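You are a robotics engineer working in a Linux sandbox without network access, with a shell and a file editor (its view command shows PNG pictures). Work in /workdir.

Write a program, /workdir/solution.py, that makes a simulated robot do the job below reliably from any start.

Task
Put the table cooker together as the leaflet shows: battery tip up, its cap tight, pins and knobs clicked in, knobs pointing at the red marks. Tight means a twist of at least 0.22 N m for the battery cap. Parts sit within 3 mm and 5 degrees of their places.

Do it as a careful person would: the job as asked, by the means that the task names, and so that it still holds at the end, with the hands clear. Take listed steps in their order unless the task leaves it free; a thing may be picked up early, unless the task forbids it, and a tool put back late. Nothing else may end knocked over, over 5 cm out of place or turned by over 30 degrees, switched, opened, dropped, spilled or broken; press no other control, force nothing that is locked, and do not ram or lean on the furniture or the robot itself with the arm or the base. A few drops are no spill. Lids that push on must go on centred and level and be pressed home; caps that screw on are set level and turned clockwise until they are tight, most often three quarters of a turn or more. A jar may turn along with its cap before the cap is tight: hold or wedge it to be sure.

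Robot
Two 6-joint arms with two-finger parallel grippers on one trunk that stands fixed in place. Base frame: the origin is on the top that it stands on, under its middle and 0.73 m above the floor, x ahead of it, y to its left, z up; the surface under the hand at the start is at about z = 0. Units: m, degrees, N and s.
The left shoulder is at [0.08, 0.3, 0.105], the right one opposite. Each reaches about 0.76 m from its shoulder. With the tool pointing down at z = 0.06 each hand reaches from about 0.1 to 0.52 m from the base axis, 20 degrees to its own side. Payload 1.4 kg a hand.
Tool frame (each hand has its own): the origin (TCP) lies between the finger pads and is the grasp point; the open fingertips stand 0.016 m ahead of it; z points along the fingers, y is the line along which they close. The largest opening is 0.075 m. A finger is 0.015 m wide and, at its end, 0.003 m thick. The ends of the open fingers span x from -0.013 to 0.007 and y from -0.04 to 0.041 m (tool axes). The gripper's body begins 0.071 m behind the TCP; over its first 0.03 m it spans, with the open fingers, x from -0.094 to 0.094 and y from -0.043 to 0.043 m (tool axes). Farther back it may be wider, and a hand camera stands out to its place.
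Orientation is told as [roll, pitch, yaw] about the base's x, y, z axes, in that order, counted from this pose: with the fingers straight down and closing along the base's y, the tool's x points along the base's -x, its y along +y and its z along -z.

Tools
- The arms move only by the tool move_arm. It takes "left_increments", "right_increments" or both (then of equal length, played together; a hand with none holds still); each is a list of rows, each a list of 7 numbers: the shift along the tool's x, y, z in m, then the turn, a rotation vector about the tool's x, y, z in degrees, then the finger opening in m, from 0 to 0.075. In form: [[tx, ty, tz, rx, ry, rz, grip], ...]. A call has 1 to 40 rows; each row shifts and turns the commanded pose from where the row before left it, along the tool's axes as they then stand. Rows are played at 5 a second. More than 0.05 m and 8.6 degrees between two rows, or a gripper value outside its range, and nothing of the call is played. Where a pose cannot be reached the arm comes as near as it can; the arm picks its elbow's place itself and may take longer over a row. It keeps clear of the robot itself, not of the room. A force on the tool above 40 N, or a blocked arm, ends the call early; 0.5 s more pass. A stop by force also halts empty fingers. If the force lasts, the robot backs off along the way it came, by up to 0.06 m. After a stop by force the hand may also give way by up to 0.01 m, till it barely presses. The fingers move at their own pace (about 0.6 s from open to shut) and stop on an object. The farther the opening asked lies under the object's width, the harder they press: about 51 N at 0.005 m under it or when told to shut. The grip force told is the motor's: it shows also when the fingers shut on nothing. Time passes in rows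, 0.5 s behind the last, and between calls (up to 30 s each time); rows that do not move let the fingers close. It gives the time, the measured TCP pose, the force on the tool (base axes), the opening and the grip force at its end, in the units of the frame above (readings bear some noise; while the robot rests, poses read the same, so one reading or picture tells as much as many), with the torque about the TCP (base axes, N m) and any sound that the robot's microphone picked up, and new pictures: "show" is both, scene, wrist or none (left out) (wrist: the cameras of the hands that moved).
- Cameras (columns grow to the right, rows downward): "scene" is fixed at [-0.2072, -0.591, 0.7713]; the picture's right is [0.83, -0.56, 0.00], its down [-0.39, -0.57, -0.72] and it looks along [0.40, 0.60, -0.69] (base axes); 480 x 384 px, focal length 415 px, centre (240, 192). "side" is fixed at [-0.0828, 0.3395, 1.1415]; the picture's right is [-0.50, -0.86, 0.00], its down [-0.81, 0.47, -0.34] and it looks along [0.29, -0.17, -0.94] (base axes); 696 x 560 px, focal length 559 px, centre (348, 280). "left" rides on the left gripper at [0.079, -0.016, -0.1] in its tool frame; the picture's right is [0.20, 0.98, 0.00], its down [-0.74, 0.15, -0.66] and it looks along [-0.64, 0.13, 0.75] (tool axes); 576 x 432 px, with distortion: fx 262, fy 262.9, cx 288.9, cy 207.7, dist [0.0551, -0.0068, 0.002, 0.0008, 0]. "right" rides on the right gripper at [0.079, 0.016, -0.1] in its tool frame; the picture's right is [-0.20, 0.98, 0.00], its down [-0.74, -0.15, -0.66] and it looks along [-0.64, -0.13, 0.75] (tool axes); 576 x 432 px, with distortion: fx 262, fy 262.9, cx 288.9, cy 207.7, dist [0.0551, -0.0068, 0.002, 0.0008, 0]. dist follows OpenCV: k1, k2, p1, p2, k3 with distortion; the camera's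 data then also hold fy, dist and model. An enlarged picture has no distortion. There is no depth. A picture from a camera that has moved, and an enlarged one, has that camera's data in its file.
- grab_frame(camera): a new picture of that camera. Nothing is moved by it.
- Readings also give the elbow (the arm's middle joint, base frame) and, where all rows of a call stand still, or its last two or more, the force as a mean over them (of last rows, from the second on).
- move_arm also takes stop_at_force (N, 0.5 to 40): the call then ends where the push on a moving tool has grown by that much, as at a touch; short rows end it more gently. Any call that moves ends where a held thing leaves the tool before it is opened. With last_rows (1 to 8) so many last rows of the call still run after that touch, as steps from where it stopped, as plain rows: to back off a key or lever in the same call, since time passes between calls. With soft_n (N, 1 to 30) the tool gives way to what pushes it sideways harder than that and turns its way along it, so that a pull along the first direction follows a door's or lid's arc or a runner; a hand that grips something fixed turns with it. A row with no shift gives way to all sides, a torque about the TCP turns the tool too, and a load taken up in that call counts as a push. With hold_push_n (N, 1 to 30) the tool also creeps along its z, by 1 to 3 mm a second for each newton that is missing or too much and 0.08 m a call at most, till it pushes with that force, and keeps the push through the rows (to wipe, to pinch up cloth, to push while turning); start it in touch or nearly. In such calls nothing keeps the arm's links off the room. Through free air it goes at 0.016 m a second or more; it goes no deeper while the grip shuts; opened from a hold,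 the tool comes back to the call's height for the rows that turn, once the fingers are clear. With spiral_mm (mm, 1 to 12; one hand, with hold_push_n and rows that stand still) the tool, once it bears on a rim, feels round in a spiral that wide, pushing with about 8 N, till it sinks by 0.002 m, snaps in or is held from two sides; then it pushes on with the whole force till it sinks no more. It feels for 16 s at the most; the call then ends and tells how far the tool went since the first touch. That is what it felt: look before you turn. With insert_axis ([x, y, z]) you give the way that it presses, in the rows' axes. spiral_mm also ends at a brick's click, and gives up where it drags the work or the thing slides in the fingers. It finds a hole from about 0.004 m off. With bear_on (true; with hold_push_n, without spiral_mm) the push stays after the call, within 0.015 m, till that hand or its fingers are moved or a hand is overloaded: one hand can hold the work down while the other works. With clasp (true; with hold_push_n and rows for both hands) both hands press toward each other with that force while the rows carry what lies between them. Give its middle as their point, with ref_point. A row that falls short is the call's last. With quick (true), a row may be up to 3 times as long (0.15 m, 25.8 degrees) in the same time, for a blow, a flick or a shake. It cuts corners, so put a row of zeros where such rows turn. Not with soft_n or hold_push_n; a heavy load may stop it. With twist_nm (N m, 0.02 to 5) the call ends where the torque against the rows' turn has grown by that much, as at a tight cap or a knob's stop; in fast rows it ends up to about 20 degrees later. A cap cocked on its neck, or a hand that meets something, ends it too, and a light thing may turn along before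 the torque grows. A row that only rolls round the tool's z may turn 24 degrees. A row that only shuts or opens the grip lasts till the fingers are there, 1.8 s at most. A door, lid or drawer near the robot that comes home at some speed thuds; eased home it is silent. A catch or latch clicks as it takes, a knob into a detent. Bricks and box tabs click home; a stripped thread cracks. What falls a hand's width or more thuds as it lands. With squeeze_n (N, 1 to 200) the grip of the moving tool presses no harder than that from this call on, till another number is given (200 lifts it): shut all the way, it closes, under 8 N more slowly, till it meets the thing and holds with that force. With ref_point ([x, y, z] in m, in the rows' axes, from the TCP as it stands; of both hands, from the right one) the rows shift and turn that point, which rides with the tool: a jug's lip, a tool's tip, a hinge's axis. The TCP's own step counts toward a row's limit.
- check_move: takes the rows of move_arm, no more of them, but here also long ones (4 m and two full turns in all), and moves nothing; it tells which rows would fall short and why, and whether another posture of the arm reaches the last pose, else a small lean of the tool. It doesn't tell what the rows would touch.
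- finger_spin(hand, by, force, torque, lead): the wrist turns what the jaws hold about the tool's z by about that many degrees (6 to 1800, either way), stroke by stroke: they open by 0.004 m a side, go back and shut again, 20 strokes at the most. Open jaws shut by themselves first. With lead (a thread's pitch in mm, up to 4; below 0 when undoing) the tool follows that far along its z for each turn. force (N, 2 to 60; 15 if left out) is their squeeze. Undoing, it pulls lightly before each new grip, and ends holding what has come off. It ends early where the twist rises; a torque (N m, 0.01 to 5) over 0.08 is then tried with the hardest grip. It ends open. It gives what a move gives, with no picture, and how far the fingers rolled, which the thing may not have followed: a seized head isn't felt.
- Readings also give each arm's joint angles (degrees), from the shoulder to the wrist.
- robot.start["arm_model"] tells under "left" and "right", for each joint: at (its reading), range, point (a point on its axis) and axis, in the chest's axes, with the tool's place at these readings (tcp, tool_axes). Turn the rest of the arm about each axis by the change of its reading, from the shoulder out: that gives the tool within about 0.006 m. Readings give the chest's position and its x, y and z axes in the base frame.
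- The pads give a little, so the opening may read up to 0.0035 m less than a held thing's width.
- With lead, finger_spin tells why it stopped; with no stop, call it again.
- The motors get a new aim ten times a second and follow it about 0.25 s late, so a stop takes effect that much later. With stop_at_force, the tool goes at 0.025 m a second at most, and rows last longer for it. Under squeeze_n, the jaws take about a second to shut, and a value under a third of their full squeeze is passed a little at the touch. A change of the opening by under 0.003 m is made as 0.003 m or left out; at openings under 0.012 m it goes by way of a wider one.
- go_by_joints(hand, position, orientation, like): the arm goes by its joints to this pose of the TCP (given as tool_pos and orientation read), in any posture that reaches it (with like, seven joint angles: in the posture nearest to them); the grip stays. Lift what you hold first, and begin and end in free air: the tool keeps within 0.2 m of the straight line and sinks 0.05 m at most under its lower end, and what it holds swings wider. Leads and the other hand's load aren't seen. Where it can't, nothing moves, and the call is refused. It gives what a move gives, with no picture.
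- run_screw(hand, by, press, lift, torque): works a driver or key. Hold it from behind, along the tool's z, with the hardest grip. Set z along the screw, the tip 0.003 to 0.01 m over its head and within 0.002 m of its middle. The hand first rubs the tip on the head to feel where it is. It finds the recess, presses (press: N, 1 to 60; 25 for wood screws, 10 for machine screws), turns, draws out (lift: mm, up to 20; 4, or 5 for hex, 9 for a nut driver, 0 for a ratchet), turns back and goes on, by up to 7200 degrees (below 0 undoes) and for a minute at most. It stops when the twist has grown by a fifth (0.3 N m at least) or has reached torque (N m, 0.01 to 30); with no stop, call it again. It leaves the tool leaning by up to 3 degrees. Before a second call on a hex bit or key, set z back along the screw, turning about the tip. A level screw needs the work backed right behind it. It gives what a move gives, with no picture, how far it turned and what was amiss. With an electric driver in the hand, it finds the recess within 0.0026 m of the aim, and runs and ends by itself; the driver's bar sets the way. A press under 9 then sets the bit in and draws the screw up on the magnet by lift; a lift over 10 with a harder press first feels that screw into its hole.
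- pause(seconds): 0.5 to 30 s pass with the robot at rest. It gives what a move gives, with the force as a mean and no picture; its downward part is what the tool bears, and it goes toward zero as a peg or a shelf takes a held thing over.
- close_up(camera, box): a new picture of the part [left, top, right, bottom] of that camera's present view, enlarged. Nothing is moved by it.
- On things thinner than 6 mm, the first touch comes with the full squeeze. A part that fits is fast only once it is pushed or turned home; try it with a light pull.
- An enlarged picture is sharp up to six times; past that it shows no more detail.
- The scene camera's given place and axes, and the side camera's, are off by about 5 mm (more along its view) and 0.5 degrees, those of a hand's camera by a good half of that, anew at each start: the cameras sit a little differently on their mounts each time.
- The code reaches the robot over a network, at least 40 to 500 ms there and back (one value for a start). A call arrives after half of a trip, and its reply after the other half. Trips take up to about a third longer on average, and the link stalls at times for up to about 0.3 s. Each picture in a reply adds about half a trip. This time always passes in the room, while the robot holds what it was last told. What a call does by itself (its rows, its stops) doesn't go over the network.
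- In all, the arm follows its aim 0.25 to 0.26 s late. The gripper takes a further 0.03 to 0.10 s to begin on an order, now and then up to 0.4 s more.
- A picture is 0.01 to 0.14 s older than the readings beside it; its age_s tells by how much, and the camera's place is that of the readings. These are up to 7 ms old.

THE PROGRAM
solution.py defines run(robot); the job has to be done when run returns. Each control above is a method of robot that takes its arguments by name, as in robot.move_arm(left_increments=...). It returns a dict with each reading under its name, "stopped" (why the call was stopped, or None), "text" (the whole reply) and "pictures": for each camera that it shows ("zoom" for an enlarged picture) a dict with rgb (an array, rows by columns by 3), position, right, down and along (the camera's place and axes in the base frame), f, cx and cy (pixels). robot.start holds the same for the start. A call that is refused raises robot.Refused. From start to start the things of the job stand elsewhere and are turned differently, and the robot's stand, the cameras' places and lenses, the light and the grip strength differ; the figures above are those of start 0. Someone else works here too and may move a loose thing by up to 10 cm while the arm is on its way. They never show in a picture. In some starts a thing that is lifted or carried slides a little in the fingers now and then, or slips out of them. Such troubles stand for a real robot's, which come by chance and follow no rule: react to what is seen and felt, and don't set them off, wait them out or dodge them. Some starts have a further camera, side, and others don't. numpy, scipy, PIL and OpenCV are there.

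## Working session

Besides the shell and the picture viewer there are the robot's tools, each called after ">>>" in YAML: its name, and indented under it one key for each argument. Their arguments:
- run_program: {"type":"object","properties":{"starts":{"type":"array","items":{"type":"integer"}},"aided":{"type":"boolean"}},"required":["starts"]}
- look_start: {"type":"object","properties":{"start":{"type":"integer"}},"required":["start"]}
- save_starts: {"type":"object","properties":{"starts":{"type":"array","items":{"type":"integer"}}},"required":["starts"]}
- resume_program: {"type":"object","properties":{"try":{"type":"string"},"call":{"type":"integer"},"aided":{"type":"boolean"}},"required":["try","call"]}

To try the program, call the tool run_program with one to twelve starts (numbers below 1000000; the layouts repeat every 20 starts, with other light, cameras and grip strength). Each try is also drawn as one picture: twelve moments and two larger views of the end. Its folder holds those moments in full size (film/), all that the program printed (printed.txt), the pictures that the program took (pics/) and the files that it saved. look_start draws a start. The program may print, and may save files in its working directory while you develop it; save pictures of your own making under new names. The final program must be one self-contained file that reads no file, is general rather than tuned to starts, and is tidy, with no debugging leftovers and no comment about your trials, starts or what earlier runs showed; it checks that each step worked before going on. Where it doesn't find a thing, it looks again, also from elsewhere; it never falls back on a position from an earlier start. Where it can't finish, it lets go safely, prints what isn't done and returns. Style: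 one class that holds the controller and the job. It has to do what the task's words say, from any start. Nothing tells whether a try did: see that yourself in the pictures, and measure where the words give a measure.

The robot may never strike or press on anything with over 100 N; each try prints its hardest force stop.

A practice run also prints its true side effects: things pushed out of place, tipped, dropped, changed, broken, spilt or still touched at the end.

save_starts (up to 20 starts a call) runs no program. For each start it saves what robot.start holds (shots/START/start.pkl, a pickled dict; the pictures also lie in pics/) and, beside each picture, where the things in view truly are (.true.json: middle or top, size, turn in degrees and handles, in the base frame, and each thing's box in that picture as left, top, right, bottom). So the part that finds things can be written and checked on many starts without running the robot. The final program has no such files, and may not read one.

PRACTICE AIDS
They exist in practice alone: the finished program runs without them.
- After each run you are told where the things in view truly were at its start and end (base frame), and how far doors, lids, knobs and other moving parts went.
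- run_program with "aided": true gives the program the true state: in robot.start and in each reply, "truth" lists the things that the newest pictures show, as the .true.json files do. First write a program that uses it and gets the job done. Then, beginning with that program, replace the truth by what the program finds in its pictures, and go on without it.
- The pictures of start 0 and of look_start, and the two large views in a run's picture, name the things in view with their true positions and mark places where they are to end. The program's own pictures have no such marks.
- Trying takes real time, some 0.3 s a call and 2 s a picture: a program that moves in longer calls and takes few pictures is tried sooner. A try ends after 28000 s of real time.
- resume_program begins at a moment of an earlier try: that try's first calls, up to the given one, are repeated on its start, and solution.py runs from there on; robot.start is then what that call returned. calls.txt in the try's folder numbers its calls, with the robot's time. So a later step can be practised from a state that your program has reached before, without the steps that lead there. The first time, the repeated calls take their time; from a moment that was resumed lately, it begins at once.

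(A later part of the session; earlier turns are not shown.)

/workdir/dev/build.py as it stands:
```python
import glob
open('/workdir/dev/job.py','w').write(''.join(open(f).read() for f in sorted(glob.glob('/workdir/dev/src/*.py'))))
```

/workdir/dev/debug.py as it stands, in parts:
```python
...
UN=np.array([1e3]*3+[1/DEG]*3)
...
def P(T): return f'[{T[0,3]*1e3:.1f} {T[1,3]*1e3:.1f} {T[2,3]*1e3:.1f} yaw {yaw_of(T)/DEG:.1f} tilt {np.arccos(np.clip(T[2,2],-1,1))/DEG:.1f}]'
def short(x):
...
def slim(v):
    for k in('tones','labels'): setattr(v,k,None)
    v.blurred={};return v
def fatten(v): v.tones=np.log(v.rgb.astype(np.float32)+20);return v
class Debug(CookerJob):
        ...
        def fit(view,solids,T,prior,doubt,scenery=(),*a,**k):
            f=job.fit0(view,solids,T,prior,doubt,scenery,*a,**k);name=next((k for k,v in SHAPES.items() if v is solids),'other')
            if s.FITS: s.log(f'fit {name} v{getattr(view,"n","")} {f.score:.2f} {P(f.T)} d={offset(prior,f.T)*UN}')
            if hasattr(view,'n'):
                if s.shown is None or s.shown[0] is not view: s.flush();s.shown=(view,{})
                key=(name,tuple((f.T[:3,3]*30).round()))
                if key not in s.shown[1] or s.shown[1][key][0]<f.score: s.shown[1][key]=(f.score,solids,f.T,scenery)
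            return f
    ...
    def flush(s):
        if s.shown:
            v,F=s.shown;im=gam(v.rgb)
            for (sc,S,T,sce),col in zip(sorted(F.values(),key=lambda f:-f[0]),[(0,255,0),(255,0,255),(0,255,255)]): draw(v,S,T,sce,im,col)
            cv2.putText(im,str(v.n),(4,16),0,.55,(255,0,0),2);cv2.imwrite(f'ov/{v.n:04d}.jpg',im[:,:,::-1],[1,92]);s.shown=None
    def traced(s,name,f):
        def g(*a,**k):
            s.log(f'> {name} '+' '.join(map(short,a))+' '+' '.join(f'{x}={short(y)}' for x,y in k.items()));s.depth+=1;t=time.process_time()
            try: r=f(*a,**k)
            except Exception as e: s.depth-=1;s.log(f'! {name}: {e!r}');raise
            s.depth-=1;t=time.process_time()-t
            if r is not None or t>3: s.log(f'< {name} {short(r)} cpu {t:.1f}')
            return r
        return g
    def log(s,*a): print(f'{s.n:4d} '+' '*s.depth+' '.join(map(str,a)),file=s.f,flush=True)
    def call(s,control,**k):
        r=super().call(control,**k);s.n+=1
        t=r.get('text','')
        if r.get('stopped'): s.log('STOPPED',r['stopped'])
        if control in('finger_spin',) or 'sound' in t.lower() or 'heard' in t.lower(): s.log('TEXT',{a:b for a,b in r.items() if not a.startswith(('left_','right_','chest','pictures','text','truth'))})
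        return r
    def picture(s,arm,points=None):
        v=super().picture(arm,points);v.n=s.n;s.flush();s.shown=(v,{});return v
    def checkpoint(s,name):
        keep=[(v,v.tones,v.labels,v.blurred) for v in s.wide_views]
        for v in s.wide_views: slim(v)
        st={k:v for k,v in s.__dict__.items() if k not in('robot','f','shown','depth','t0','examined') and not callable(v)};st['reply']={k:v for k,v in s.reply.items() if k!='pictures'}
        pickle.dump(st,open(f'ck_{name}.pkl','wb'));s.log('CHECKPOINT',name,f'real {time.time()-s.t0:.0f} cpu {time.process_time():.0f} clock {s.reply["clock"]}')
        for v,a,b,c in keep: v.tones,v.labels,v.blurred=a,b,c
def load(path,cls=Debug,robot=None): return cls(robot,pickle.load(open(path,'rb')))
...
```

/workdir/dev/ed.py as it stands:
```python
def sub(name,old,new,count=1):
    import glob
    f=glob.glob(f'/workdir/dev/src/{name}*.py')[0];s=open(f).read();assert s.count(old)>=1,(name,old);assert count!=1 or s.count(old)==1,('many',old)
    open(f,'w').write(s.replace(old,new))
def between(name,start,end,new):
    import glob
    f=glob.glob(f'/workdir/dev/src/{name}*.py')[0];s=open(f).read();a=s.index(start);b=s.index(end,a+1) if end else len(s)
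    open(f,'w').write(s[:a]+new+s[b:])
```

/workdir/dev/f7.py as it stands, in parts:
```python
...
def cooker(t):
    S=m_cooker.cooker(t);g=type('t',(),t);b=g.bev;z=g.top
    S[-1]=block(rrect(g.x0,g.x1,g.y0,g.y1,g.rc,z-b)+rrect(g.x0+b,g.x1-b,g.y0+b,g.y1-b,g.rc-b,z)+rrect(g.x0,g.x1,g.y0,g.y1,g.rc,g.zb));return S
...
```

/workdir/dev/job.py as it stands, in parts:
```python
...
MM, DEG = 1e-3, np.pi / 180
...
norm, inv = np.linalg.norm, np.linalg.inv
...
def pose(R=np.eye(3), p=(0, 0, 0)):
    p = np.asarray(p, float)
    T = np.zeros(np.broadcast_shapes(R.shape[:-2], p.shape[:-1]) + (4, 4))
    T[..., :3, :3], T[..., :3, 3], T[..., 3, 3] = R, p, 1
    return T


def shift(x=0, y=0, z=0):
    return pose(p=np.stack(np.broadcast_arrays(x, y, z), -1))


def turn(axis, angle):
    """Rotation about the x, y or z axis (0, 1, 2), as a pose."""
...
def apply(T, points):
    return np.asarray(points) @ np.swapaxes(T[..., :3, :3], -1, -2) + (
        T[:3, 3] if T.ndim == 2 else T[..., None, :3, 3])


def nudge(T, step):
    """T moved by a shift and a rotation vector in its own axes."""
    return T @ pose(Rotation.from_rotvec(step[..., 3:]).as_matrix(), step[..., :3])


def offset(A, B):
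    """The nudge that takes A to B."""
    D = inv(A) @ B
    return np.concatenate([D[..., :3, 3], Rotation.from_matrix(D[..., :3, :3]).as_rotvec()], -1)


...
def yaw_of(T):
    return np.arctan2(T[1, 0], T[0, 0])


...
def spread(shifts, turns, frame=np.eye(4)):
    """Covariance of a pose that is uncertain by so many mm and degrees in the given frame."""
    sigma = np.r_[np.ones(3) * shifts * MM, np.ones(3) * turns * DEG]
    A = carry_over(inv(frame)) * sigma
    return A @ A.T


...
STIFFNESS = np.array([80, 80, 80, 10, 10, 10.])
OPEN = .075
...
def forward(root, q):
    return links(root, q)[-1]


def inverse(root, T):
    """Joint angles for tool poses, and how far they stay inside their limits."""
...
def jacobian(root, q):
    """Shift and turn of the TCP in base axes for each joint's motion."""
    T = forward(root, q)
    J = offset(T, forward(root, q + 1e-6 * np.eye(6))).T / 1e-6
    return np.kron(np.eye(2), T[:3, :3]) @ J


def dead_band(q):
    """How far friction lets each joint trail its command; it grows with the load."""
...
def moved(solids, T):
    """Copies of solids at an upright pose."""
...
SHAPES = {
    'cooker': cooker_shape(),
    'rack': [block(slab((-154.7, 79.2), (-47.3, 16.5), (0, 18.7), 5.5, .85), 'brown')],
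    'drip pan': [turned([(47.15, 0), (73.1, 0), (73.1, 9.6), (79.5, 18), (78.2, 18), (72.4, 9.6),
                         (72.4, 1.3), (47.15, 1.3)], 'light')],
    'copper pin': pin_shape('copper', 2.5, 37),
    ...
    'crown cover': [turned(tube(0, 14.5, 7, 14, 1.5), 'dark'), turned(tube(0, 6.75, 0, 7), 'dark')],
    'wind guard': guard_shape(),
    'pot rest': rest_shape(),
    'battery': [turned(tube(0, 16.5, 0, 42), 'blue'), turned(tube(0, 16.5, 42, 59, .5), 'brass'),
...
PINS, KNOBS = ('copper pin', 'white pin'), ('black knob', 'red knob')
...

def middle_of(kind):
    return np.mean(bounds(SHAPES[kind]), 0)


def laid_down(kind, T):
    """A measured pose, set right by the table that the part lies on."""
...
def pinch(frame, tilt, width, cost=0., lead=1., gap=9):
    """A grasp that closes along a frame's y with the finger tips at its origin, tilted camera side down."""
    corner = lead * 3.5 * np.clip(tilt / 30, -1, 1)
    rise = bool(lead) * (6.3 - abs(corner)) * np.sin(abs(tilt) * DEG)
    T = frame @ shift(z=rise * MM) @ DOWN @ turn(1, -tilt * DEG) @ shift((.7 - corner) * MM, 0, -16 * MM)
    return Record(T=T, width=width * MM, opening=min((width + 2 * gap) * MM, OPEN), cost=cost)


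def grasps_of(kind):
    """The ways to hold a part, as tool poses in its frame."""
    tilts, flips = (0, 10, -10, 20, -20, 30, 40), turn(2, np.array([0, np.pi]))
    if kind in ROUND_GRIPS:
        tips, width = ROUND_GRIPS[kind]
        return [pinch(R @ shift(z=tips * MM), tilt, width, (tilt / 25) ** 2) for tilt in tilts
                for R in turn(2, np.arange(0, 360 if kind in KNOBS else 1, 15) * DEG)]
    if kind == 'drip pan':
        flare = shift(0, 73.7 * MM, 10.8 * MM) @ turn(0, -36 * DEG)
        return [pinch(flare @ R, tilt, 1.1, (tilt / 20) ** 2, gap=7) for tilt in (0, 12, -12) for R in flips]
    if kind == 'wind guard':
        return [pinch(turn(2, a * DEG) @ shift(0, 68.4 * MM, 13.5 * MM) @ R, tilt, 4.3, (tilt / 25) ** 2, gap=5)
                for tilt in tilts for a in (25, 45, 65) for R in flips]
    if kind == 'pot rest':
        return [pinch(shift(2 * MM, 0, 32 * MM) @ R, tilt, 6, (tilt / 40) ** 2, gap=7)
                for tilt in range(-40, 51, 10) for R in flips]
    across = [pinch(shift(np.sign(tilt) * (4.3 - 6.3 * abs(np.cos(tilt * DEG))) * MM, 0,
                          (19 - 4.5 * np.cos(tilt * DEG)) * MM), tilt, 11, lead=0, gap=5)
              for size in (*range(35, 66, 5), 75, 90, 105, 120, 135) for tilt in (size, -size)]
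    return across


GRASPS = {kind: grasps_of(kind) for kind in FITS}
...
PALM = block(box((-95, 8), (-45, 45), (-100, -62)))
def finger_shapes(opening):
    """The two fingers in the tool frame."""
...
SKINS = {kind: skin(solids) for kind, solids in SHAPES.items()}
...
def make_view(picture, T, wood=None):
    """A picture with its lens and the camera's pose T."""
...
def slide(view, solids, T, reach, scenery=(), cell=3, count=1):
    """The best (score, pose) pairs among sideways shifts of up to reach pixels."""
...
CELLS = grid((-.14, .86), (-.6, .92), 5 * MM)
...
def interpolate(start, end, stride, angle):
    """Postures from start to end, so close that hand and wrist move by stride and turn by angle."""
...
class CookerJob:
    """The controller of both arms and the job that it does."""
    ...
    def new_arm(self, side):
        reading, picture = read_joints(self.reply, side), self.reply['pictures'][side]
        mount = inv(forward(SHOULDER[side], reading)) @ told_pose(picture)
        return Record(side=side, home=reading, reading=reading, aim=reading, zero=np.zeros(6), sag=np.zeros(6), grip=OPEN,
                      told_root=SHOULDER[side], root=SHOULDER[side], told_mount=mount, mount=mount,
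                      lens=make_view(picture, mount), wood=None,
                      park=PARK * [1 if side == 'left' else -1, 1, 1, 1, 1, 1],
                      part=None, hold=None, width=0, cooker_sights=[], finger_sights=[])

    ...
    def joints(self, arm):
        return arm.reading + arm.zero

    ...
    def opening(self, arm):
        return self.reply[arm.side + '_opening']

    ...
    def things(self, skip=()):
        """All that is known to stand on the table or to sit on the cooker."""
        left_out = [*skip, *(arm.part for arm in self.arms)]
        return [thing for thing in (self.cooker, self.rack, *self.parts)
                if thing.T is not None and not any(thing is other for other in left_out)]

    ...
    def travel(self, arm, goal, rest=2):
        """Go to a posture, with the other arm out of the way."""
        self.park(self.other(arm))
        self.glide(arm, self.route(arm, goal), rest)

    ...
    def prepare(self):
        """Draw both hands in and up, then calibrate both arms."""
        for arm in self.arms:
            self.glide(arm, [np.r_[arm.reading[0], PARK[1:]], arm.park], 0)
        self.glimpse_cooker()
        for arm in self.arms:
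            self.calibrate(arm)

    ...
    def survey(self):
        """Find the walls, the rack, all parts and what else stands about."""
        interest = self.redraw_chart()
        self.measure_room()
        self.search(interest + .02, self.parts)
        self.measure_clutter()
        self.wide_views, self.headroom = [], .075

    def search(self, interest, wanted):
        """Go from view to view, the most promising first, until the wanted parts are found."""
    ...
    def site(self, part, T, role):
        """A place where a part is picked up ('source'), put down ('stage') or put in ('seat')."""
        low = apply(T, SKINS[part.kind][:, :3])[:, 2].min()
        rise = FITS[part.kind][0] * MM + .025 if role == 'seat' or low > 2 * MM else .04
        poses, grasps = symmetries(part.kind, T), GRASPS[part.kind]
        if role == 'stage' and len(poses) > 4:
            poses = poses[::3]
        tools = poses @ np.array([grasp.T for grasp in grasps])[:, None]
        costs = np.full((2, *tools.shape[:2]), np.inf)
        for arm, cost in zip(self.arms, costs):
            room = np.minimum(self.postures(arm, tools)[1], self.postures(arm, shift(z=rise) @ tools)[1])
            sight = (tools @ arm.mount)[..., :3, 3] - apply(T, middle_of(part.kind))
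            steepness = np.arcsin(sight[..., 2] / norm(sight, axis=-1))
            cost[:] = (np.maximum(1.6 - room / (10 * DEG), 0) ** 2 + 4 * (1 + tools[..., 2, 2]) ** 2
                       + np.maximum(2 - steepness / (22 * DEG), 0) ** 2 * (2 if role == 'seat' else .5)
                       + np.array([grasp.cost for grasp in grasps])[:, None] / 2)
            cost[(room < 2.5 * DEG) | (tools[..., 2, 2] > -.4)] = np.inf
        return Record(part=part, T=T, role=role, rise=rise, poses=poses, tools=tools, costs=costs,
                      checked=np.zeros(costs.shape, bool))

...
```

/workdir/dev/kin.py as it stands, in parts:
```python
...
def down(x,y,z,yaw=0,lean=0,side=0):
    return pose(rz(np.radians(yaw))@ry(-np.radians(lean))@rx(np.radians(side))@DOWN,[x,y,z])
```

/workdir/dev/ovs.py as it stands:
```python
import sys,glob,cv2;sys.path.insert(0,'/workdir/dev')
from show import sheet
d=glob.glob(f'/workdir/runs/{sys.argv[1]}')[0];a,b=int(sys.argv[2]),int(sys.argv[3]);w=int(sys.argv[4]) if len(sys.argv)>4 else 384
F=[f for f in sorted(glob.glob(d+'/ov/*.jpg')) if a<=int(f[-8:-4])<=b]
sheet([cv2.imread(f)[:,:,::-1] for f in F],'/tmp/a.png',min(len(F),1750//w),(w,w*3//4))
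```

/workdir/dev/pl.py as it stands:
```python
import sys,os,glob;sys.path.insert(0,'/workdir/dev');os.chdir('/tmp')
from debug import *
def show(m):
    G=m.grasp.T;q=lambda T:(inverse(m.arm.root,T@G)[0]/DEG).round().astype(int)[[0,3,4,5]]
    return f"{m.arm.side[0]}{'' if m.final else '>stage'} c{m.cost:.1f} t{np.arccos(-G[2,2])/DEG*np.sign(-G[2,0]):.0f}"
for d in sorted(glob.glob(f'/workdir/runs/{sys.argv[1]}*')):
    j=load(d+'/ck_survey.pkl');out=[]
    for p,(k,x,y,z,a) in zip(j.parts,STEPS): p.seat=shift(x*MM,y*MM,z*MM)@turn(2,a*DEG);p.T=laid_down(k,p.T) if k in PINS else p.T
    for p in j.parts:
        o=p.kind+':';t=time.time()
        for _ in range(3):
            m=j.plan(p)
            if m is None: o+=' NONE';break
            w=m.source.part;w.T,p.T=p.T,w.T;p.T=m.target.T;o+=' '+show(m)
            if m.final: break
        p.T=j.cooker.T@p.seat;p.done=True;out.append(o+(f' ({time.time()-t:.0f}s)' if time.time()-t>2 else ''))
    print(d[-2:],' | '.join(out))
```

```bash
cd /workdir/dev; cat > /tmp/e.py <<'EOF'
from ed import *
sub('3',"shift(0, 68.4 * MM, 13.5 * MM) @ R, tilt, 4.3, (tilt / 25) ** 2, gap=5)","shift(0, 68.4 * MM, 15.5 * MM) @ R, tilt, 4.3, (tilt / 25) ** 2, gap=3.9)")
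sub('3','''def middle_of(kind):''','''def look_alikes(kind, T):
    """A pose, and the one end for end if the part looks much the same that way."""
    middle = pose(p=middle_of(kind))
    if kind in KNOBS or kind in PINS and T[2, 2] < .7:
        return [T, T @ middle @ turn(2 if kind in KNOBS else 0, np.pi) @ inv(middle)]
    return [T]


def middle_of(kind):''')
sub('6',"part=None, hold=None, width=0,","part=None, hold=None, grasp=None,")
sub('9a','''            cost[(room < 2.5 * DEG) | (tools[..., 2, 2] > -.4)] = np.inf
''','''            upright_only = part.kind == 'cap' and role == 'seat'
            cost[(room < 2.5 * DEG) | (tools[..., 2, 2] > (-.999 if upright_only else -.4))] = np.inf
''')
EOF
python /tmp/e.py
cat > src/9b_handle.py <<'EOF'
    # ------------------------------------------------------------ measuring at close range

    def zoom(self, arm, kind, T, margin):
        """An enlarged view of a thing and its surroundings."""
        around = margin * np.vstack([np.eye(3), -np.eye(3)])
        return self.picture(arm, (apply(T, SKINS[kind][:, :3])[:, None] + around).reshape(-1, 3))

    def sight_part(self, arm, part, T, reach):
        """Where a loose part that should be near T is; None if it is not there."""
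        view = self.zoom(arm, part.kind, T, reach)
        found = self.match(view, part.kind, look_alikes(part.kind, T), reach, self.scenery(arm, [part]))
        return found.T if found.merit > .42 else None

    def sight_load(self, arm):
        """Measure how the part sits in the fingers; tells whether it is there."""
        part = arm.part
        view = self.zoom(arm, part.kind, self.tool(arm) @ arm.hold, .008)
        tool = self.tool(arm)
        doubt = spread((3, .5, 3), (1.5, 6, 1.5), inv(arm.hold) @ shift(z=.012))
        found = self.match(view, part.kind, [tool @ arm.hold], .008, self.scenery(arm, [part])[-1:], doubt)
        if found.merit > .35:
            arm.hold = inv(tool) @ found.T
        return found.merit > .35

    def sight_seat(self, arm, seat, kind):
        """Where a seat is, as this camera sees the cooker and what is already on it."""
        on_top = [part for part in self.parts if part.done and part.kind != 'battery']
        solids = SHAPES['cooker'] + [s for part in on_top for s in moved(SHAPES[part.kind], part.seat)]
        view = self.zoom(arm, kind, seat, max(.075 - np.ptp(SKINS[kind][:, 0]) / 2, .015))
        scenery = self.scenery(arm, [self.cooker, *on_top])
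        doubt = spread(6, 1, inv(self.cooker.T) @ seat)
        starts = [T for _, T in slide(view, solids, self.cooker.T, .07 * view.f[0], scenery, count=2)]
        found = max((fit(view, solids, T, self.cooker.T, doubt, scenery, (7, 5, 3, 2, 1.3, 1)) for T in starts),
                    key=lambda f: f.score, default=None)
        if not found or found.score < .35:
            raise RuntimeError('the seat is not to be seen')
        drift = found.T @ inv(self.cooker.T)
        if kind == 'pot rest':
            guard = next(part for part in self.parts if part.kind == 'wind guard')
            T = drift @ guard.T
            found = fit(view, SHAPES[guard.kind], T, T, spread((1, 1, .2), (.1, .1, 1)), self.scenery(arm)[-2:],
                        (5, 3, 2, 1.3, 1))
            drift = found.T @ inv(guard.T)
        return drift @ seat

    # ------------------------------------------------------------ picking up

    def pick(self, move):
        """Take a part as planned; tells whether it is in the hand."""
        arm, part, grasp, rise = move.arm, move.source.part, move.grasp, move.source.rise
        within = inv(part.T) @ move.take
        arm.grip = grasp.opening
        self.travel(arm, inverse(arm.root, shift(z=rise) @ move.take @ grasp.T)[0], 4)
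        seen = self.sight_part(arm, part, part.T, .022)
        if self.has_moved(part, part.T, seen):
            return False
        target = seen @ within @ grasp.T
        self.ease(arm, shift(z=.75 * rise) @ target, speed=.05, rows=2)
        error = self.settle(arm, shift(z=2 * MM) @ target, 3 * MM, 1)
        earlier, seen = seen, self.sight_part(arm, part, seen, .008)
        if self.has_moved(part, earlier, seen) or norm(error[:3]) > 4 * MM:
            self.withdraw(arm, rise)
            return False
        self.settle(arm, seen @ within @ grasp.T, 1 * MM, 2)
        self.set_grip(arm, 0)
        if not -4 * MM < self.opening(arm) - grasp.width < 2 * MM:
            self.set_grip(arm, grasp.opening)
            self.withdraw(arm, rise)
            return False
        arm.part, arm.grasp, arm.hold = part, grasp, inv(self.tool(arm)) @ seen @ within
        self.withdraw(arm, rise)
        if not self.sight_load(arm):
            raise RuntimeError(f'the {part.name} is not in the hand')
        return True

    def has_moved(self, part, expected, seen):
        """Whether a part is gone from where it was expected, which is then noted."""
        if seen is not None:
            middle = pose(p=middle_of(part.kind))
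            error = offset(expected @ middle, seen @ middle)
            if norm(error[:3]) < .014 and norm(error[3:]) < 8 * DEG:
                return False
        part.T = None if seen is None else laid_down(part.kind, seen)
        return True

    def withdraw(self, arm, rise):
        """Lift the hand straight up."""
        self.ease(arm, shift(z=rise) @ self.tool(arm), speed=.04, rows=2)

    # ------------------------------------------------------------ putting down and putting in

    def put(self, move):
        """Bring the held part to its planned place and let go of it there."""
        arm, site, part = move.arm, move.target, move.arm.part
        self.travel(arm, inverse(arm.root, shift(z=site.rise) @ move.put @ inv(arm.hold))[0], 4)
        if site.role == 'stage':
            self.set_down(arm, move.put)
        else:
            self.insert(arm, move.put)
        part.T = move.put
        self.let_go(arm)
        if part.kind == 'cap' and site.role == 'seat':
            self.tighten(arm)
        self.withdraw(arm, site.rise)
        if site.role == 'seat':
            self.check_seat(arm, part, move.final)

    def height(self, arm, place):
        """How far the held part is above a place."""
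        return (self.tool(arm) @ arm.hold - place)[2, 3]

    def lower(self, arm, place, height, **options):
        """Aim the held part at a height above a place; tells how high it stays."""
        self.ease(arm, shift(z=height) @ place @ inv(arm.hold), **options)
        return self.height(arm, place)

    def set_down(self, arm, place):
        """Lower the held part until the table bears it."""
        if not self.sight_load(arm):
            raise RuntimeError(f'the {arm.part.name} has left the hand')
        self.settle(arm, shift(z=.012) @ place @ inv(arm.hold), 1.5 * MM, 2)
        for height in np.arange(6, -20, -4) * MM:
            if self.lower(arm, place, height, rows=5) > height + 2.5 * MM:
                return

    def let_go(self, arm):
        """Take the strain off the hand and open it."""
        self.move(arm, np.linspace(arm.aim, arm.reading + arm.sag, 3 + int(abs(arm.aim - arm.reading).max() / (2 * DEG))))
        self.set_grip(arm, arm.grasp.opening)
        arm.part = None

    def insert(self, arm, seat):
        """Line the held part up over its seat and ease it home."""
        kind = arm.part.kind
        engage, push = FITS[kind][0] * MM, FITS[kind][1]
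        for _ in range(3):
            for gap, tolerance in ((8 * MM, 2 * MM), (3 * MM, .5 * MM)):
                if not self.sight_load(arm):
                    raise RuntimeError(f'the {kind} has left the hand')
                seen = self.sight_seat(arm, seat, kind)
                self.settle(arm, shift(z=engage + gap) @ seen @ inv(arm.hold), tolerance)
            height = self.feed(arm, seen, engage)
            if push and height < engage - 3 * MM:
                height = self.press(arm, seen, push)
            if height < max(engage - 6 * MM, 2 * MM):
                return
            self.lower(arm, seen, engage + .012, speed=.04)
        raise RuntimeError(f'the {kind} does not go in')

    def feed(self, arm, seat, engage):
        """Ease the held part down, feeling round where it is held up; tells how high it stays."""
        height, felt = engage + 3 * MM, False
        for _ in range(10):
            aim = max(height - (8 * MM if height > engage - 4 * MM else .015), -3 * MM)
            before, height = height, self.lower(arm, seat, aim, speed=.012)
            if height < 1 * MM or aim == -3 * MM and height < engage - 3 * MM and before - height < .5 * MM:
                break
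            if before - height < .5 * MM:
                if felt:
                    break
                height, felt = self.feel_round(arm, seat, height), True
        return height

    def feel_round(self, arm, seat, height):
        """Bear lightly on the rim and go round in widening rings until the part sinks."""
        angles = np.arange(18) * 2 * np.pi / 17
        for radius in np.array([1.5, 3, 4.5, 6]) * MM:
            ring = shift(radius * np.cos(angles), radius * np.sin(angles), height - 4 * MM) @ seat @ inv(arm.hold)
            self.shake_along(arm, ring, np.full(len(ring), 2.6))
            if self.height(arm, seat) < height - 1.5 * MM:
                break
        return self.height(arm, seat)

    def press(self, arm, seat, push):
        """Push the held part straight down, harder and harder until it clicks; tells how high it stays."""
        for force in np.arange(6, push + 1, 4):
            q = inverse(arm.root, self.tool(arm))[0]
            aim = q + jacobian(arm.root, q)[2] * -force / STIFFNESS - arm.zero + arm.sag
            self.move(arm, np.vstack([interpolate(arm.aim, aim, .006, 2 * DEG)[1:], aim, aim]))
            if 'click' in self.reply['text'].lower():
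                break
        return self.height(arm, seat)

    def tighten(self, arm):
        """Screw the cap down."""
        for _ in range(3):
            reply = self.call('finger_spin', hand=arm.side, by=720, force=15, torque=.3, lead=2)
            break
        arm.aim, arm.grip = arm.reading, OPEN

    def check_seat(self, arm, part, final):
        """Measure a part that was put in; it is done if it sits right."""
        seat = self.sight_seat(arm, part.T, part.kind)
        view = self.zoom(arm, part.kind, seat, .012)
        drift = seat @ inv(part.T)
        scenery = [(S, drift @ T) for S, T in self.scenery(arm, [part])[:-1]] + self.scenery(arm)[-1:]
        found = self.match(view, part.kind, [seat], .008, scenery, spread(2, 3))
        error = offset(seat, found.T)
        part.done = final
        if final:
            part.T = self.cooker.T @ part.seat
        return Record(error=error * np.repeat([1e3, 1 / DEG], 3), merit=found.merit)

    # ------------------------------------------------------------ the job

    def fit_part(self, part):
        """Get one part to its seat, trying again where something goes amiss."""
        for _ in range(8):
            if part.T is None:
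                self.search(np.ones(CELLS.shape[:2]), [part])
            move = self.plan(part) if part.T is not None else None
            if move is None:
                return
            twin = move.source.part
            twin.T, part.T, move.source.part = part.T, twin.T, part
            if self.pick(move):
                self.put(move)
            if part.done:
                return
EOF
cat > /tmp/e.py <<'EOF'
from ed import *
between('6','    def ease(','    def set_grip','''    def shake_along(self, arm, tools, sizes):
        """Go through tool poses with a slight shake that frees the joints of their friction."""
        q = inverse(arm.root, tools)[0]
        wobble = (sizes * (-1) ** np.arange(len(q)))[:, None] * dead_band(q[-1]) * [1, 1, -1, 1, 1, 1]
        widest = norm(offset(forward(arm.root, q + wobble), forward(arm.root, q - wobble))[:, 3:], axis=1)
        wobble *= np.minimum(6.2 * DEG / (widest + 1e-9), 1)[:, None]
        aims = np.vstack([q + wobble, q[-1]]) - arm.zero + arm.sag
        self.move(arm, np.vstack([interpolate(arm.aim, aims[0], .03, 7 * DEG)[1:-1], aims]))

    def ease(self, arm, target, speed=.02, rows=10):
        """Go straight to a tool pose and let the shake die away there over so many rows."""
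        start = forward(arm.root, arm.aim + arm.zero - arm.sag)
        way = offset(start, target)
        count = int(max(norm(way[:3]) / (.2 * speed), norm(way[3:]) / (2 * DEG))) + 1
        tools = nudge(start, way * np.minimum(np.arange(1, count + rows + 1) / count, 1)[:, None])
        self.shake_along(arm, tools, np.r_[np.full(count, 2.6), np.linspace(2.6, 1.3, rows)])

    def settle(self, arm, target, tolerance, tries=5):
        """Bring the tool, or the part in it, to rest within a tolerance, learning how the joints sag."""
        goal, point = inverse(arm.root, target)[0], arm.hold if arm.part else np.eye(4)
        for _ in range(tries):
            self.ease(arm, target, speed=.04)
            error = offset(self.tool(arm) @ point, target @ point)
            arm.sag = np.clip(arm.sag + .7 * (goal - self.joints(arm)), -2 * DEG, 2 * DEG)
            if max(norm(error[:3]), .04 * norm(error[3:])) < tolerance:
                break
        return error

''')
EOF
python /tmp/e.py; python build.py
cat > ../solution.py <<'EOF'
import sys;sys.path.insert(0,'/workdir/dev')
from dev_run import run
EOF
cat > dev_run.py <<'EOF'
from debug import *
import glob,json
class D(Debug):
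    FITS=False
    TRACE=('fit_part','pick','put','sight_part','sight_seat','insert','feed','feel_round','press','tighten','check_seat','set_down','search','withdraw')
    def solve_calibration(s,seen):
        r=super().solve_calibration(seen);s.log('CAL',P(s.cooker.T),'rms',np.sqrt((r*r).mean()).round(2),'max',abs(r).max().round(1))
    def match(s,view,kind,*a):
        f=super().match(view,kind,*a)
        if s.clutter is not None: s.log(f'match {kind} v{view.n} merit {f.merit:.2f} score {getattr(f,"score",0):.2f}')
        return f
    def plan(s,part):
        t=time.process_time();m=super().plan(part)
        s.log('PLAN',part.name,'NONE' if m is None else f"{m.arm.side} final={m.final} c{m.cost:.1f} t{np.arccos(-m.grasp.T[2,2])/DEG*np.sign(-m.grasp.T[2,0]):.0f} {P(m.take)} -> {P(m.put)}",f'cpu {time.process_time()-t:.0f}');return m
    def settle(s,arm,target,*a):
        n=s.n;e=super().settle(arm,target,*a);s.log(f'settle x{s.n-n}',e*UN,'sag',arm.sag/DEG);return e
    def lower(s,arm,place,h,**k):
        r=super().lower(arm,place,h,**k);s.log(f'lower {h*1e3:.1f} -> {r*1e3:.1f}',offset(place,s.tool(arm)@arm.hold)*UN,'F',s.reply[arm.side+'_contact_force']);return r
    def sight_load(s,arm):
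        h=arm.hold;r=super().sight_load(arm);G=inv(arm.grasp.T)
        s.log('load',r,'change',offset(h,arm.hold)*UN,'vs plan (tool)',(arm.hold-G)[:3,3]*1e3,'opening',round(s.opening(arm)*1e3,1));return r
    def set_grip(s,arm,o):
        super().set_grip(arm,o);s.log('grip',round(o*1e3,1),round(s.opening(arm)*1e3,1),s.reply[arm.side+'_gripper_force'])
    def move(s,arm,aims,**k):
        super().move(arm,aims,**k)
        if sys._getframe(1).f_code.co_name=='press': s.log('press F',s.reply[arm.side+'_contact_force'],'z',round(s.tool(arm)[2,3]*1e3,2),'lead',(arm.aim-arm.reading)/DEG)
    def call(s,control,**k):
        r=CookerJob.call(s,control,**k);s.n+=1
        if r.get('stopped'): s.log('STOPPED',r['stopped'])
        extra={a:b for a,b in r.items() if not a.startswith(('left_','right_','chest','pictures','text','truth','clock','stopped'))}
        if extra: s.log('EXTRA',extra)
        if control=='finger_spin' or (s.n in(3,200) ) or any(w in r['text'].lower() for w in('sound','click','thud','heard')): s.log('TEXT',repr([l for l in r['text'].split('\n') if not l.startswith(('left_','right_','chest'))]))
        return r
def run(robot):
    cfg=json.load(open('/workdir/dev/cfg.json'));start=int(os.getcwd().split('start')[1].split('_')[0])
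    if cfg.get('from'):
        j=load(glob.glob(f'/workdir/runs/{cfg["from"][0]}*start{start}')[0]+f'/ck_{cfg["from"][1]}.pkl',D,robot);j.reply=dict(j.reply,**robot.start)
    else: j=D(robot)
    try:
        if not cfg.get('from'): j.prepare();j.survey();j.checkpoint('survey')
        for p in j.things(): j.log('FOUND',short(p))
        for i,p in enumerate(j.parts):
            if p.done or cfg.get('only') and i not in cfg['only']: continue
            j.fit_part(p);j.checkpoint(f'{i:02d}')
    except Exception: j.log(traceback.format_exc());print(traceback.format_exc()[-300:])
    print('not done:',[p.name for p in j.parts if not p.done]);j.flush()
EOF
echo '{}' > cfg.json; python pl.py 013 | cut -c1-600 | grep -o 'wind guard[^|]*'; python pl.py 013 | grep -o '| cap[^|]*'
```

```text
wind guard: NONE 
wind guard: NONE 
wind guard: NONE 
wind guard: NONE 
wind guard: NONE 
wind guard: NONE (3s) 
| cap: r c0.7 t-10 
| cap: r c1.2 t20 
| cap: l c0.3 t0 
| cap: l c0.5 t-10 
| cap: l c0.5 t-10 
| cap: r c0.8 t-10 Traceback (most recent call last):
  File "/tmp/e.py", line 1, in <module>
    from ed import *
ModuleNotFoundError: No module named 'ed'
Traceback (most recent call last):
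  File "/tmp/e.py", line 1, in <module>
    from ed import *
ModuleNotFoundError: No module named 'ed'
```

```bash
cd /workdir/dev; PYTHONPATH=. python /tmp/e.py; python - <<'EOF'
from ed import *
sub('3',"shift(0, 68.4 * MM, 13.5 * MM) @ R, tilt, 4.3, (tilt / 25) ** 2, gap=5)","shift(0, 68.4 * MM, 15.5 * MM) @ R, tilt, 4.3, (tilt / 25) ** 2, gap=3.9)")
sub('3','''def middle_of(kind):''','''def look_alikes(kind, T):
    """A pose, and the one end for end if the part looks much the same that way."""
    middle = pose(p=middle_of(kind))
    if kind in KNOBS or kind in PINS and T[2, 2] < .7:
        return [T, T @ middle @ turn(2 if kind in KNOBS else 0, np.pi) @ inv(middle)]
    return [T]


def middle_of(kind):''')
sub('6',"part=None, hold=None, width=0,","part=None, hold=None, grasp=None,")
sub('9a','''            cost[(room < 2.5 * DEG) | (tools[..., 2, 2] > -.4)] = np.inf
''','''            upright_only = part.kind == 'cap' and role == 'seat'
            cost[(room < 2.5 * DEG) | (tools[..., 2, 2] > (-.999 if upright_only else -.4))] = np.inf
''')
EOF
python build.py; python pl.py 013 >/tmp/o; grep -o 'wind guard[^|]*' /tmp/o;  grep -o '| cap[^|]*' /tmp/o
```

```text
wind guard: l c2.0 t10 
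wind guard: l c1.9 t10 
wind guard: l c2.7 t-20 
wind guard: l c1.9 t10 
wind guard: l c4.2 t-20 
wind guard: r c4.2 t20 (2s) 
| cap: r c1.8 t0 
| cap: r>stage c0.3 t0 l c0.3 t0 
| cap: l c0.3 t0 
| cap: l c1.5 t0 
| cap: l c1.4 t0 
| cap: r c1.7 t0 
```

```bash
cd /workdir/dev; python - <<'EOF'
s=open('dev_run.py').read()
s=s.replace("j.reply=dict(j.reply,**robot.start)\n","j.reply=dict(j.reply,**robot.start)\n        for p,(k,x,y,z,a) in zip(j.parts,STEPS):\n            p.seat=shift(x*MM,y*MM,z*MM)@turn(2,a*DEG)\n            if p.done: p.T=j.cooker.T@p.seat\n            elif k in PINS and p.T is not None: p.T=laid_down(k,p.T)\n")
open('dev_run.py','w').write(s)
EOF
echo '{"from":["013","survey"],"only":[0,1]}' > cfg.json; grep CHECKPOINT ../runs/013_start21/log.txt; tail -2 ../runs/013_start21/calls.txt
```

```text
  49 CHECKPOINT cal real 147 cpu 20 clock 148.7
  91 CHECKPOINT survey real 268 cpu 47 clock 245.0
90 245.3 s grab_frame
91 247.5 s close_up
```

>>> resume_program:
  try: "013_start21"
  call: 91

```text
start 21: the program ran to its end; ended at 273 s after 10 calls; force stops 0; side effects: ck pan is still touched; picture: runs/014_start21/film.png
truly, at the start (base frame, m): table cooker middle [0.266, 0.21, 0.044], turned -92.0 degrees; drip pan middle [0.164, -0.033, 0.009], turned -86.0 degrees; burner head middle [0.241, 0.495, 0.01], turned -163.0 degrees; inner flame crown middle [0.389, -0.142, 0.011], turned 165.0 degrees; brass flame ring middle [0.185, 0.61, 0.006], turned -105.0 degrees; flame ring cover middle [0.342, 0.564, 0.006], turned -47.0 degrees; crown cover middle [0.446, -0.279, 0.007], turned -109.0 degrees; wind guard middle [0.38, -0.034, 0.011], turned -93.0 degrees; pot rest middle [0.333, 0.405, 0.032], turned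 -90.0 degrees; pot rest middle [0.295, 0.405, 0.032], turned -90.0 degrees; pot rest middle [0.257, 0.405, 0.032], turned -90.0 degrees; pot rest middle [0.219, 0.406, 0.032], turned -90.0 degrees; battery middle [0.493, -0.212, 0.031], turned 4.0 degrees; knob collar middle [-0.014, -0.162, 0.004], turned 131.0 degrees; knob collar middle [0.275, -0.276, 0.004], turned -8.0 degrees; spark plug middle [0.022, 0.543, 0.006], turned -145.0 degrees
truly, at the end (base frame, m): table cooker middle [0.266, 0.21, 0.044], turned -92.0 degrees; drip pan middle [0.164, -0.034, 0.053], turned -86.0 degrees; burner head middle [0.241, 0.495, 0.01], turned -163.0 degrees; inner flame crown middle [0.389, -0.142, 0.011], turned 165.0 degrees; brass flame ring middle [0.185, 0.61, 0.006], turned -105.0 degrees; flame ring cover middle [0.342, 0.564, 0.006], turned -47.0 degrees; crown cover middle [0.446, -0.279, 0.007], turned -109.0 degrees; wind guard middle [0.38, -0.034, 0.011], turned -93.0 degrees; pot rest middle [0.333, 0.405, 0.032], turned -90.0 degrees; pot rest middle [0.295, 0.405, 0.032], turned -90.0 degrees; pot rest middle [0.257, 0.405, 0.032], turned -90.0 degrees; pot rest middle [0.219, 0.406, 0.032], turned -90.0 degrees; battery middle [0.493, -0.212, 0.031], turned 4.0 degrees; knob collar middle [-0.014, -0.162, 0.004], turned 131.0 degrees; knob collar middle [0.275, -0.276, 0.004], turned -8.0 degrees; spark plug middle [0.022, 0.543, 0.006], turned -145.0 degrees
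it_part
    if self.pick(move):
       ~~~~~~~~~^^^^^^
  File "/workdir/dev/debug.py", line 59, in g
    try: r=f(*a,**k)
           ~^^^^^^^^
  File "/workdir/dev/job.py", line 1684, in pick
    raise RuntimeError(f'the {part.name} is not in the hand')
RuntimeError: the drip pan is not in the hand

not done: ['drip pan', 'copper pin', 'white pin', 'burner head', 'flame ring', 'crown', 'ring cover', 'crown cover', 'wind guard', 'pot rest', 'pot rest', 'pot rest', 'pot rest', 'battery', 'cap', 'collar', 'collar', 'black knob', 'red knob']
```

```bash
cd /workdir/dev; grep -v FOUND ../runs/014_start21/log.txt | head -30 | cut -c1-260; python ovs.py 014_start21 0 999 576
```

```text
  91 > fit_part drip pan[163.7 -33.8 0.0 yaw -0.3 tilt 0.0] 
  91  PLAN drip pan right final=True c1.0 t36 [163.7 -33.8 0.0 yaw 179.7 tilt 0.0] -> [259.2 253.5 56.0 yaw -172.1 tilt 0.0] cpu 0
  91  > pick rec(cost=0.955,arm=right,grasp=rec(T=[0.7 83.1 23.7 yaw -0.0 tilt 144.0],width=0.0011,opening=0.0151,cost=0),source=rec(part=drip pan[163.7 -33.8 0.0 yaw -0.3 tilt 0.0],T=[163.7 -33.8 0.0 yaw -0.3 tilt 0.0],role=source,rise=0.04,poses=arr(36, 4, 4
  92   EXTRA {"left joints allow a turn about the tool's z of": [140.0, -130.0]}
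  93   EXTRA {"right joints allow a turn about the tool's z of": [80.0, -50.0]}
  93   > sight_part right drip pan[163.7 -33.8 0.0 yaw -0.3 tilt 0.0] [163.7 -33.8 0.0 yaw -0.3 tilt 0.0] 0.022 
  94    EXTRA {'2.03 times; it has an f, cx and cy of its own': ''}
  94    match drip pan v94 merit 0.82 score 0.85
  94   < sight_part [165.0 -31.5 -0.7 yaw -0.3 tilt 0.4] cpu 0.4
  95   EXTRA {"right joints allow a turn about the tool's z of": [80.0, -180.0]}
  96   EXTRA {"right joints allow a turn about the tool's z of": [80.0, -180.0]}
  96   settle x1 [-0.23  2.73  2.18 -0.81  0.33 -0.46] sag [ 0.25  0.51  0.02 -0.84 -0.51  0.05]
  96   > sight_part right drip pan[163.7 -33.8 0.0 yaw -0.3 tilt 0.0] [165.0 -31.5 -0.7 yaw -0.3 tilt 0.4] 0.008 
  97    EXTRA {'1.88 times; it has an f, cx and cy of its own': ''}
  97    match drip pan v97 merit 0.81 score 0.86
  97   < sight_part [165.7 -32.2 -0.2 yaw -0.1 tilt 0.4] cpu 0.5
  98   EXTRA {"right joints allow a turn about the tool's z of": [80.0, -170.0]}
  98   settle x1 [-0.15  0.03 -0.06 -0.08  0.1   0.03] sag [ 0.17  0.6  -0.02 -0.82 -0.62 -0.04]
  99   EXTRA {"right joints allow a turn about the tool's z of": [80.0, -170.0]}
  99   grip 0.0 2.6 57.5
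  99   > withdraw right 0.04 
 100    EXTRA {"right joints allow a turn about the tool's z of": [80.0, -170.0]}
 101   EXTRA {'1.84 times; it has an f, cx and cy of its own': ''}
 101   match drip pan v101 merit 0.26 score 0.36
 101   load False change [-0.  0.  0.  0.  0.  0.] vs plan (tool) [-0.15 -1.28  0.25] opening 2.6
 101  ! pick: RuntimeError('the drip pan is not in the hand')
 101 ! fit_part: RuntimeError('the drip pan is not in the hand')
 101 Traceback (most recent call last):
  File "/workdir/dev/dev_run.py", line 48, in run
    j.fit_part(p);j.checkpoint(f'{i:02d}')
```

View /tmp/a.png

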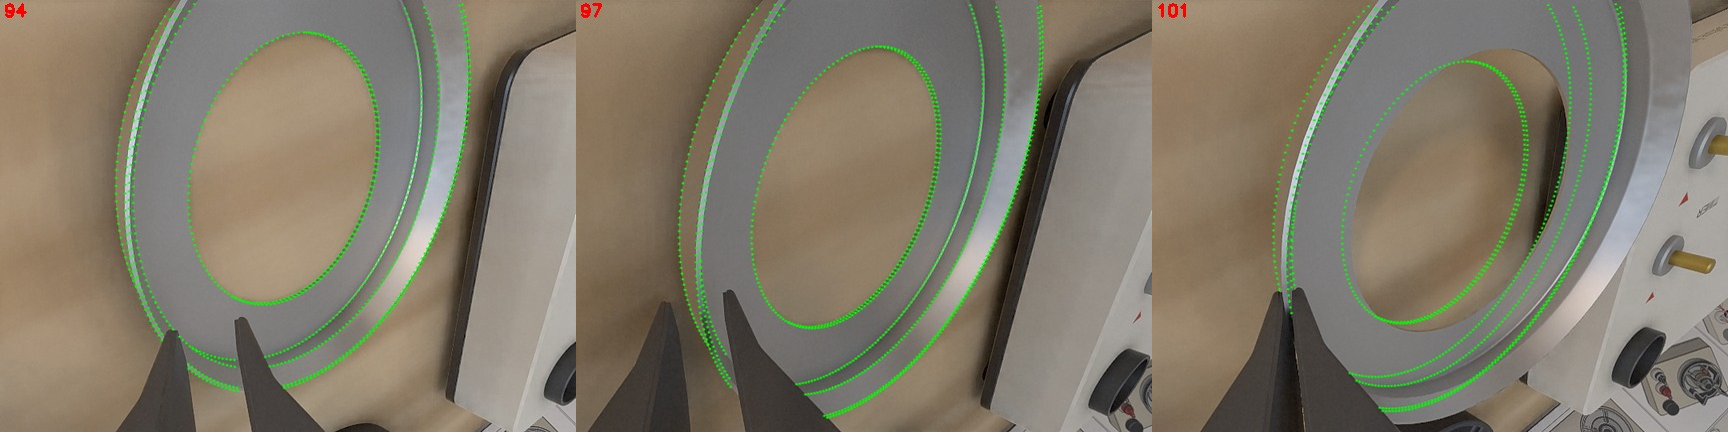

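```bash
cd /workdir/dev; ls ../runs/014_start21/pics | tail; df -h /workdir | tail -1; du -sh ../runs; cat > /tmp/t.py <<'EOF'
import sys,os,glob,json;sys.path.insert(0,'/workdir/dev');os.chdir('/tmp')
from debug import *
from PIL import Image
j=load('/workdir/runs/013_start21/ck_survey.pkl');arm=j.right
f=sorted(glob.glob('/workdir/runs/014_start21/pics/*zoom*.png'))[-1];m=json.load(open(f[:-4]+'.json'));m['rgb']=np.array(Image.open(f))[...,:3];print(f,list(m))
v=make_view(m,arm.mount,arm.wood);G=GRASPS['drip pan']
g=[x for x in G if abs(x.T[1,3]-.0831)<2e-4 and abs(yaw_of(x.T))<.01][0];H=inv(g.T);sc=[(finger_shapes(.0026)+[PALM],np.eye(4))];R=[]
for a in range(-16,17,4):
  for b in(-6,0,6):
    T=shift(z=.012)@turn(0,a*DEG)@turn(1,b*DEG)@shift(z=-.012)@H
    r=fit(v,SHAPES['drip pan'],T,T,spread((3,1,3),(5,6,1.5),inv(H)@shift(z=.012)),sc,(12,9,7,5,3,2,1.3));R.append((r.score,a,b,r.T))
for s,a,b,T in sorted(R,key=lambda r:-r[0])[:5]: print(round(s,2),a,b,offset(shift(z=.012),T@inv(H)@shift(z=.012))*UN)
EOF
python /tmp/t.py
```

```text
115_zoom.json
115_zoom.png
118_zoom.json
118_zoom.png
122_zoom.json
122_zoom.png
127_zoom.json
127_zoom.png
/dev/vda        252G  3.7G   78G   5% /
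1.2G	../runs
/workdir/runs/014_start21/pics/127_zoom.png ['position', 'right', 'down', 'along', 'f', 'cx', 'cy', 'age_s', 'rgb']
0.8 -12 6 [-0.99 -0.04  1.01 -8.88 -0.22  0.06]
0.8 -8 6 [-0.87 -0.03  0.98 -8.87 -0.27  0.13]
0.8 -8 -6 [-0.44 -0.03  1.01 -8.89 -0.43  0.42]
0.8 -12 0 [-0.64 -0.03  1.   -8.88 -0.36  0.29]
0.8 -8 0 [-0.65 -0.03  0.99 -8.88 -0.35  0.28]
```

```bash
cd /workdir/dev; rm -rf ../runs/00*/pics ../runs/01[0-2]*/pics; python - <<'EOF'
from ed import *
sub('3',"flare = shift(0, 73.7 * MM, 10.8 * MM) @ turn(0, -36 * DEG)","flare = shift(0, 74 * MM, 10.8 * MM) @ turn(0, -27 * DEG)")
sub('3',"pinch(flare @ R, tilt, 1.1,","pinch(flare @ R, tilt, 2.5,")
between('9b','    def sight_load','    def sight_seat','''    def sight_load(self, arm):
        """Measure how the part sits in the fingers, where it may have swung or slid."""
        kind, pads = arm.part.kind, shift(z=.012)
        view = self.zoom(arm, kind, self.tool(arm) @ arm.hold, .01)
        tool, hand = self.tool(arm), self.scenery(arm, [arm.part])[-1:]
        doubt = spread((3, .5, 3), (3, 6, 2), inv(arm.hold) @ pads)
        found = self.match(view, kind, [tool @ arm.hold], .008, hand, doubt)
        if found.merit < .62:
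            swings = [turn(0, a * DEG) @ turn(1, b * DEG) for a in (-8, 0, 8) for b in range(-24, 25, 8)]
            again = self.match(view, kind, tool @ pads @ np.array(swings) @ inv(pads) @ arm.hold, .01, hand, doubt)
            found = again if again.merit > found.merit + .06 else found
        if found.merit < .35:
            raise RuntimeError(f'the {kind} is not in the hand as it should be')
        arm.hold = inv(tool) @ found.T

''')
sub('9b','''        if not self.sight_load(arm):
            raise RuntimeError(f'the {part.name} is not in the hand')
''','''        self.sight_load(arm)
''')
sub('9b','''        if not self.sight_load(arm):
            raise RuntimeError(f'the {arm.part.name} has left the hand')
''','''        self.sight_load(arm)
''')
sub('9b','''                if not self.sight_load(arm):
                    raise RuntimeError(f'the {kind} has left the hand')
''','''                self.sight_load(arm)
''')
s=open('debug.py').read()
s=s.replace("s.flush();s.shown=(v,{});return v","""s.flush();s.shown=(v,{})
        if s.clutter is not None:
            os.makedirs('snap',exist_ok=True);st={k:x for k,x in s.__dict__.items() if k not in('robot','f','shown','depth','t0','examined','chart','wide_views') and not callable(x)};st['reply']={k:x for k,x in s.reply.items() if k!='pictures'};st['wide_views']=[]
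            pickle.dump((st,slim(Record(**vars(v)))),open(f'snap/{s.n:04d}.pkl','wb'))
        return v""")
s+='''def snap(run,n,cls=Debug):
    import glob
    st,v=pickle.load(open(glob.glob(f'/workdir/runs/{run}')[0]+f'/snap/{n:04d}.pkl','rb'));j=cls(None,st);fatten(v);j.picture=lambda arm,points=None:v;return j,v
'''
open('debug.py','w').write(s)
s=open('dev_run.py').read()
s=s.replace("'text','truth','clock','stopped'))","'text','truth','clock','stopped','left j','right j')) and 'times;' not in a")
s=s.replace("""    def plan(s,part):""","""    def traced(s,name,f):
        return super().traced(name,f) if name not in('pick','put') else (lambda m:super(D,s).traced(name,lambda:f(m))())
    def plan(s,part):""").replace("s.log('load',r,'change'","s.log('load change'").replace(",'search','withdraw')",",'search')")
open('dev_run.py','w').write(s)
EOF
python build.py; echo '{"from":["013","survey"],"only":[0,1]}' > cfg.json
```

```text
(no output)
```

>>> resume_program:
  try: "013_start21"
  call: 91

```text
start 21: the program ran to its end; ended at 511 s after 93 calls; force stops 0; side effects: none; picture: runs/015_start21/film.png
truly, at the start (base frame, m): table cooker middle [0.266, 0.21, 0.044], turned -92.0 degrees; drip pan middle [0.164, -0.033, 0.009], turned -86.0 degrees; burner head middle [0.241, 0.495, 0.01], turned -163.0 degrees; inner flame crown middle [0.389, -0.142, 0.011], turned 165.0 degrees; brass flame ring middle [0.185, 0.61, 0.006], turned -105.0 degrees; flame ring cover middle [0.342, 0.564, 0.006], turned -47.0 degrees; crown cover middle [0.446, -0.279, 0.007], turned -109.0 degrees; wind guard middle [0.38, -0.034, 0.011], turned -93.0 degrees; pot rest middle [0.333, 0.405, 0.032], turned -90.0 degrees; pot rest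 middle [0.295, 0.405, 0.032], turned -90.0 degrees; pot rest middle [0.257, 0.405, 0.032], turned -90.0 degrees; pot rest middle [0.219, 0.406, 0.032], turned -90.0 degrees; battery middle [0.493, -0.212, 0.031], turned 4.0 degrees; knob collar middle [-0.014, -0.162, 0.004], turned 131.0 degrees; knob collar middle [0.275, -0.276, 0.004], turned -8.0 degrees; spark plug middle [0.022, 0.543, 0.006], turned -145.0 degrees
truly, at the end (base frame, m): table cooker middle [0.266, 0.21, 0.044], turned -92.0 degrees; drip pan middle [0.256, 0.257, 0.068], turned -89.0 degrees; burner head middle [0.241, 0.495, 0.01], turned -163.0 degrees; inner flame crown middle [0.389, -0.142, 0.011], turned 165.0 degrees; brass flame ring middle [0.185, 0.61, 0.006], turned -105.0 degrees; flame ring cover middle [0.342, 0.564, 0.006], turned -47.0 degrees; crown cover middle [0.446, -0.279, 0.007], turned -109.0 degrees; wind guard middle [0.38, -0.034, 0.011], turned -93.0 degrees; pot rest middle [0.333, 0.405, 0.032], turned -90.0 degrees; pot rest middle [0.295, 0.405, 0.032], turned -90.0 degrees; pot rest middle [0.257, 0.405, 0.032], turned -90.0 degrees; pot rest middle [0.219, 0.406, 0.032], turned -90.0 degrees; battery middle [0.493, -0.212, 0.031], turned 4.0 degrees; knob collar middle [-0.014, -0.162, 0.004], turned 131.0 degrees; knob collar middle [0.275, -0.276, 0.004], turned -8.0 degrees; spark plug middle [0.022, 0.543, 0.006], turned -145.0 degrees
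not done: ['white pin', 'burner head', 'flame ring', 'crown', 'ring cover', 'crown cover', 'wind guard', 'pot rest', 'pot rest', 'pot rest', 'pot rest', 'battery', 'cap', 'collar', 'collar', 'black knob', 'red knob']
```

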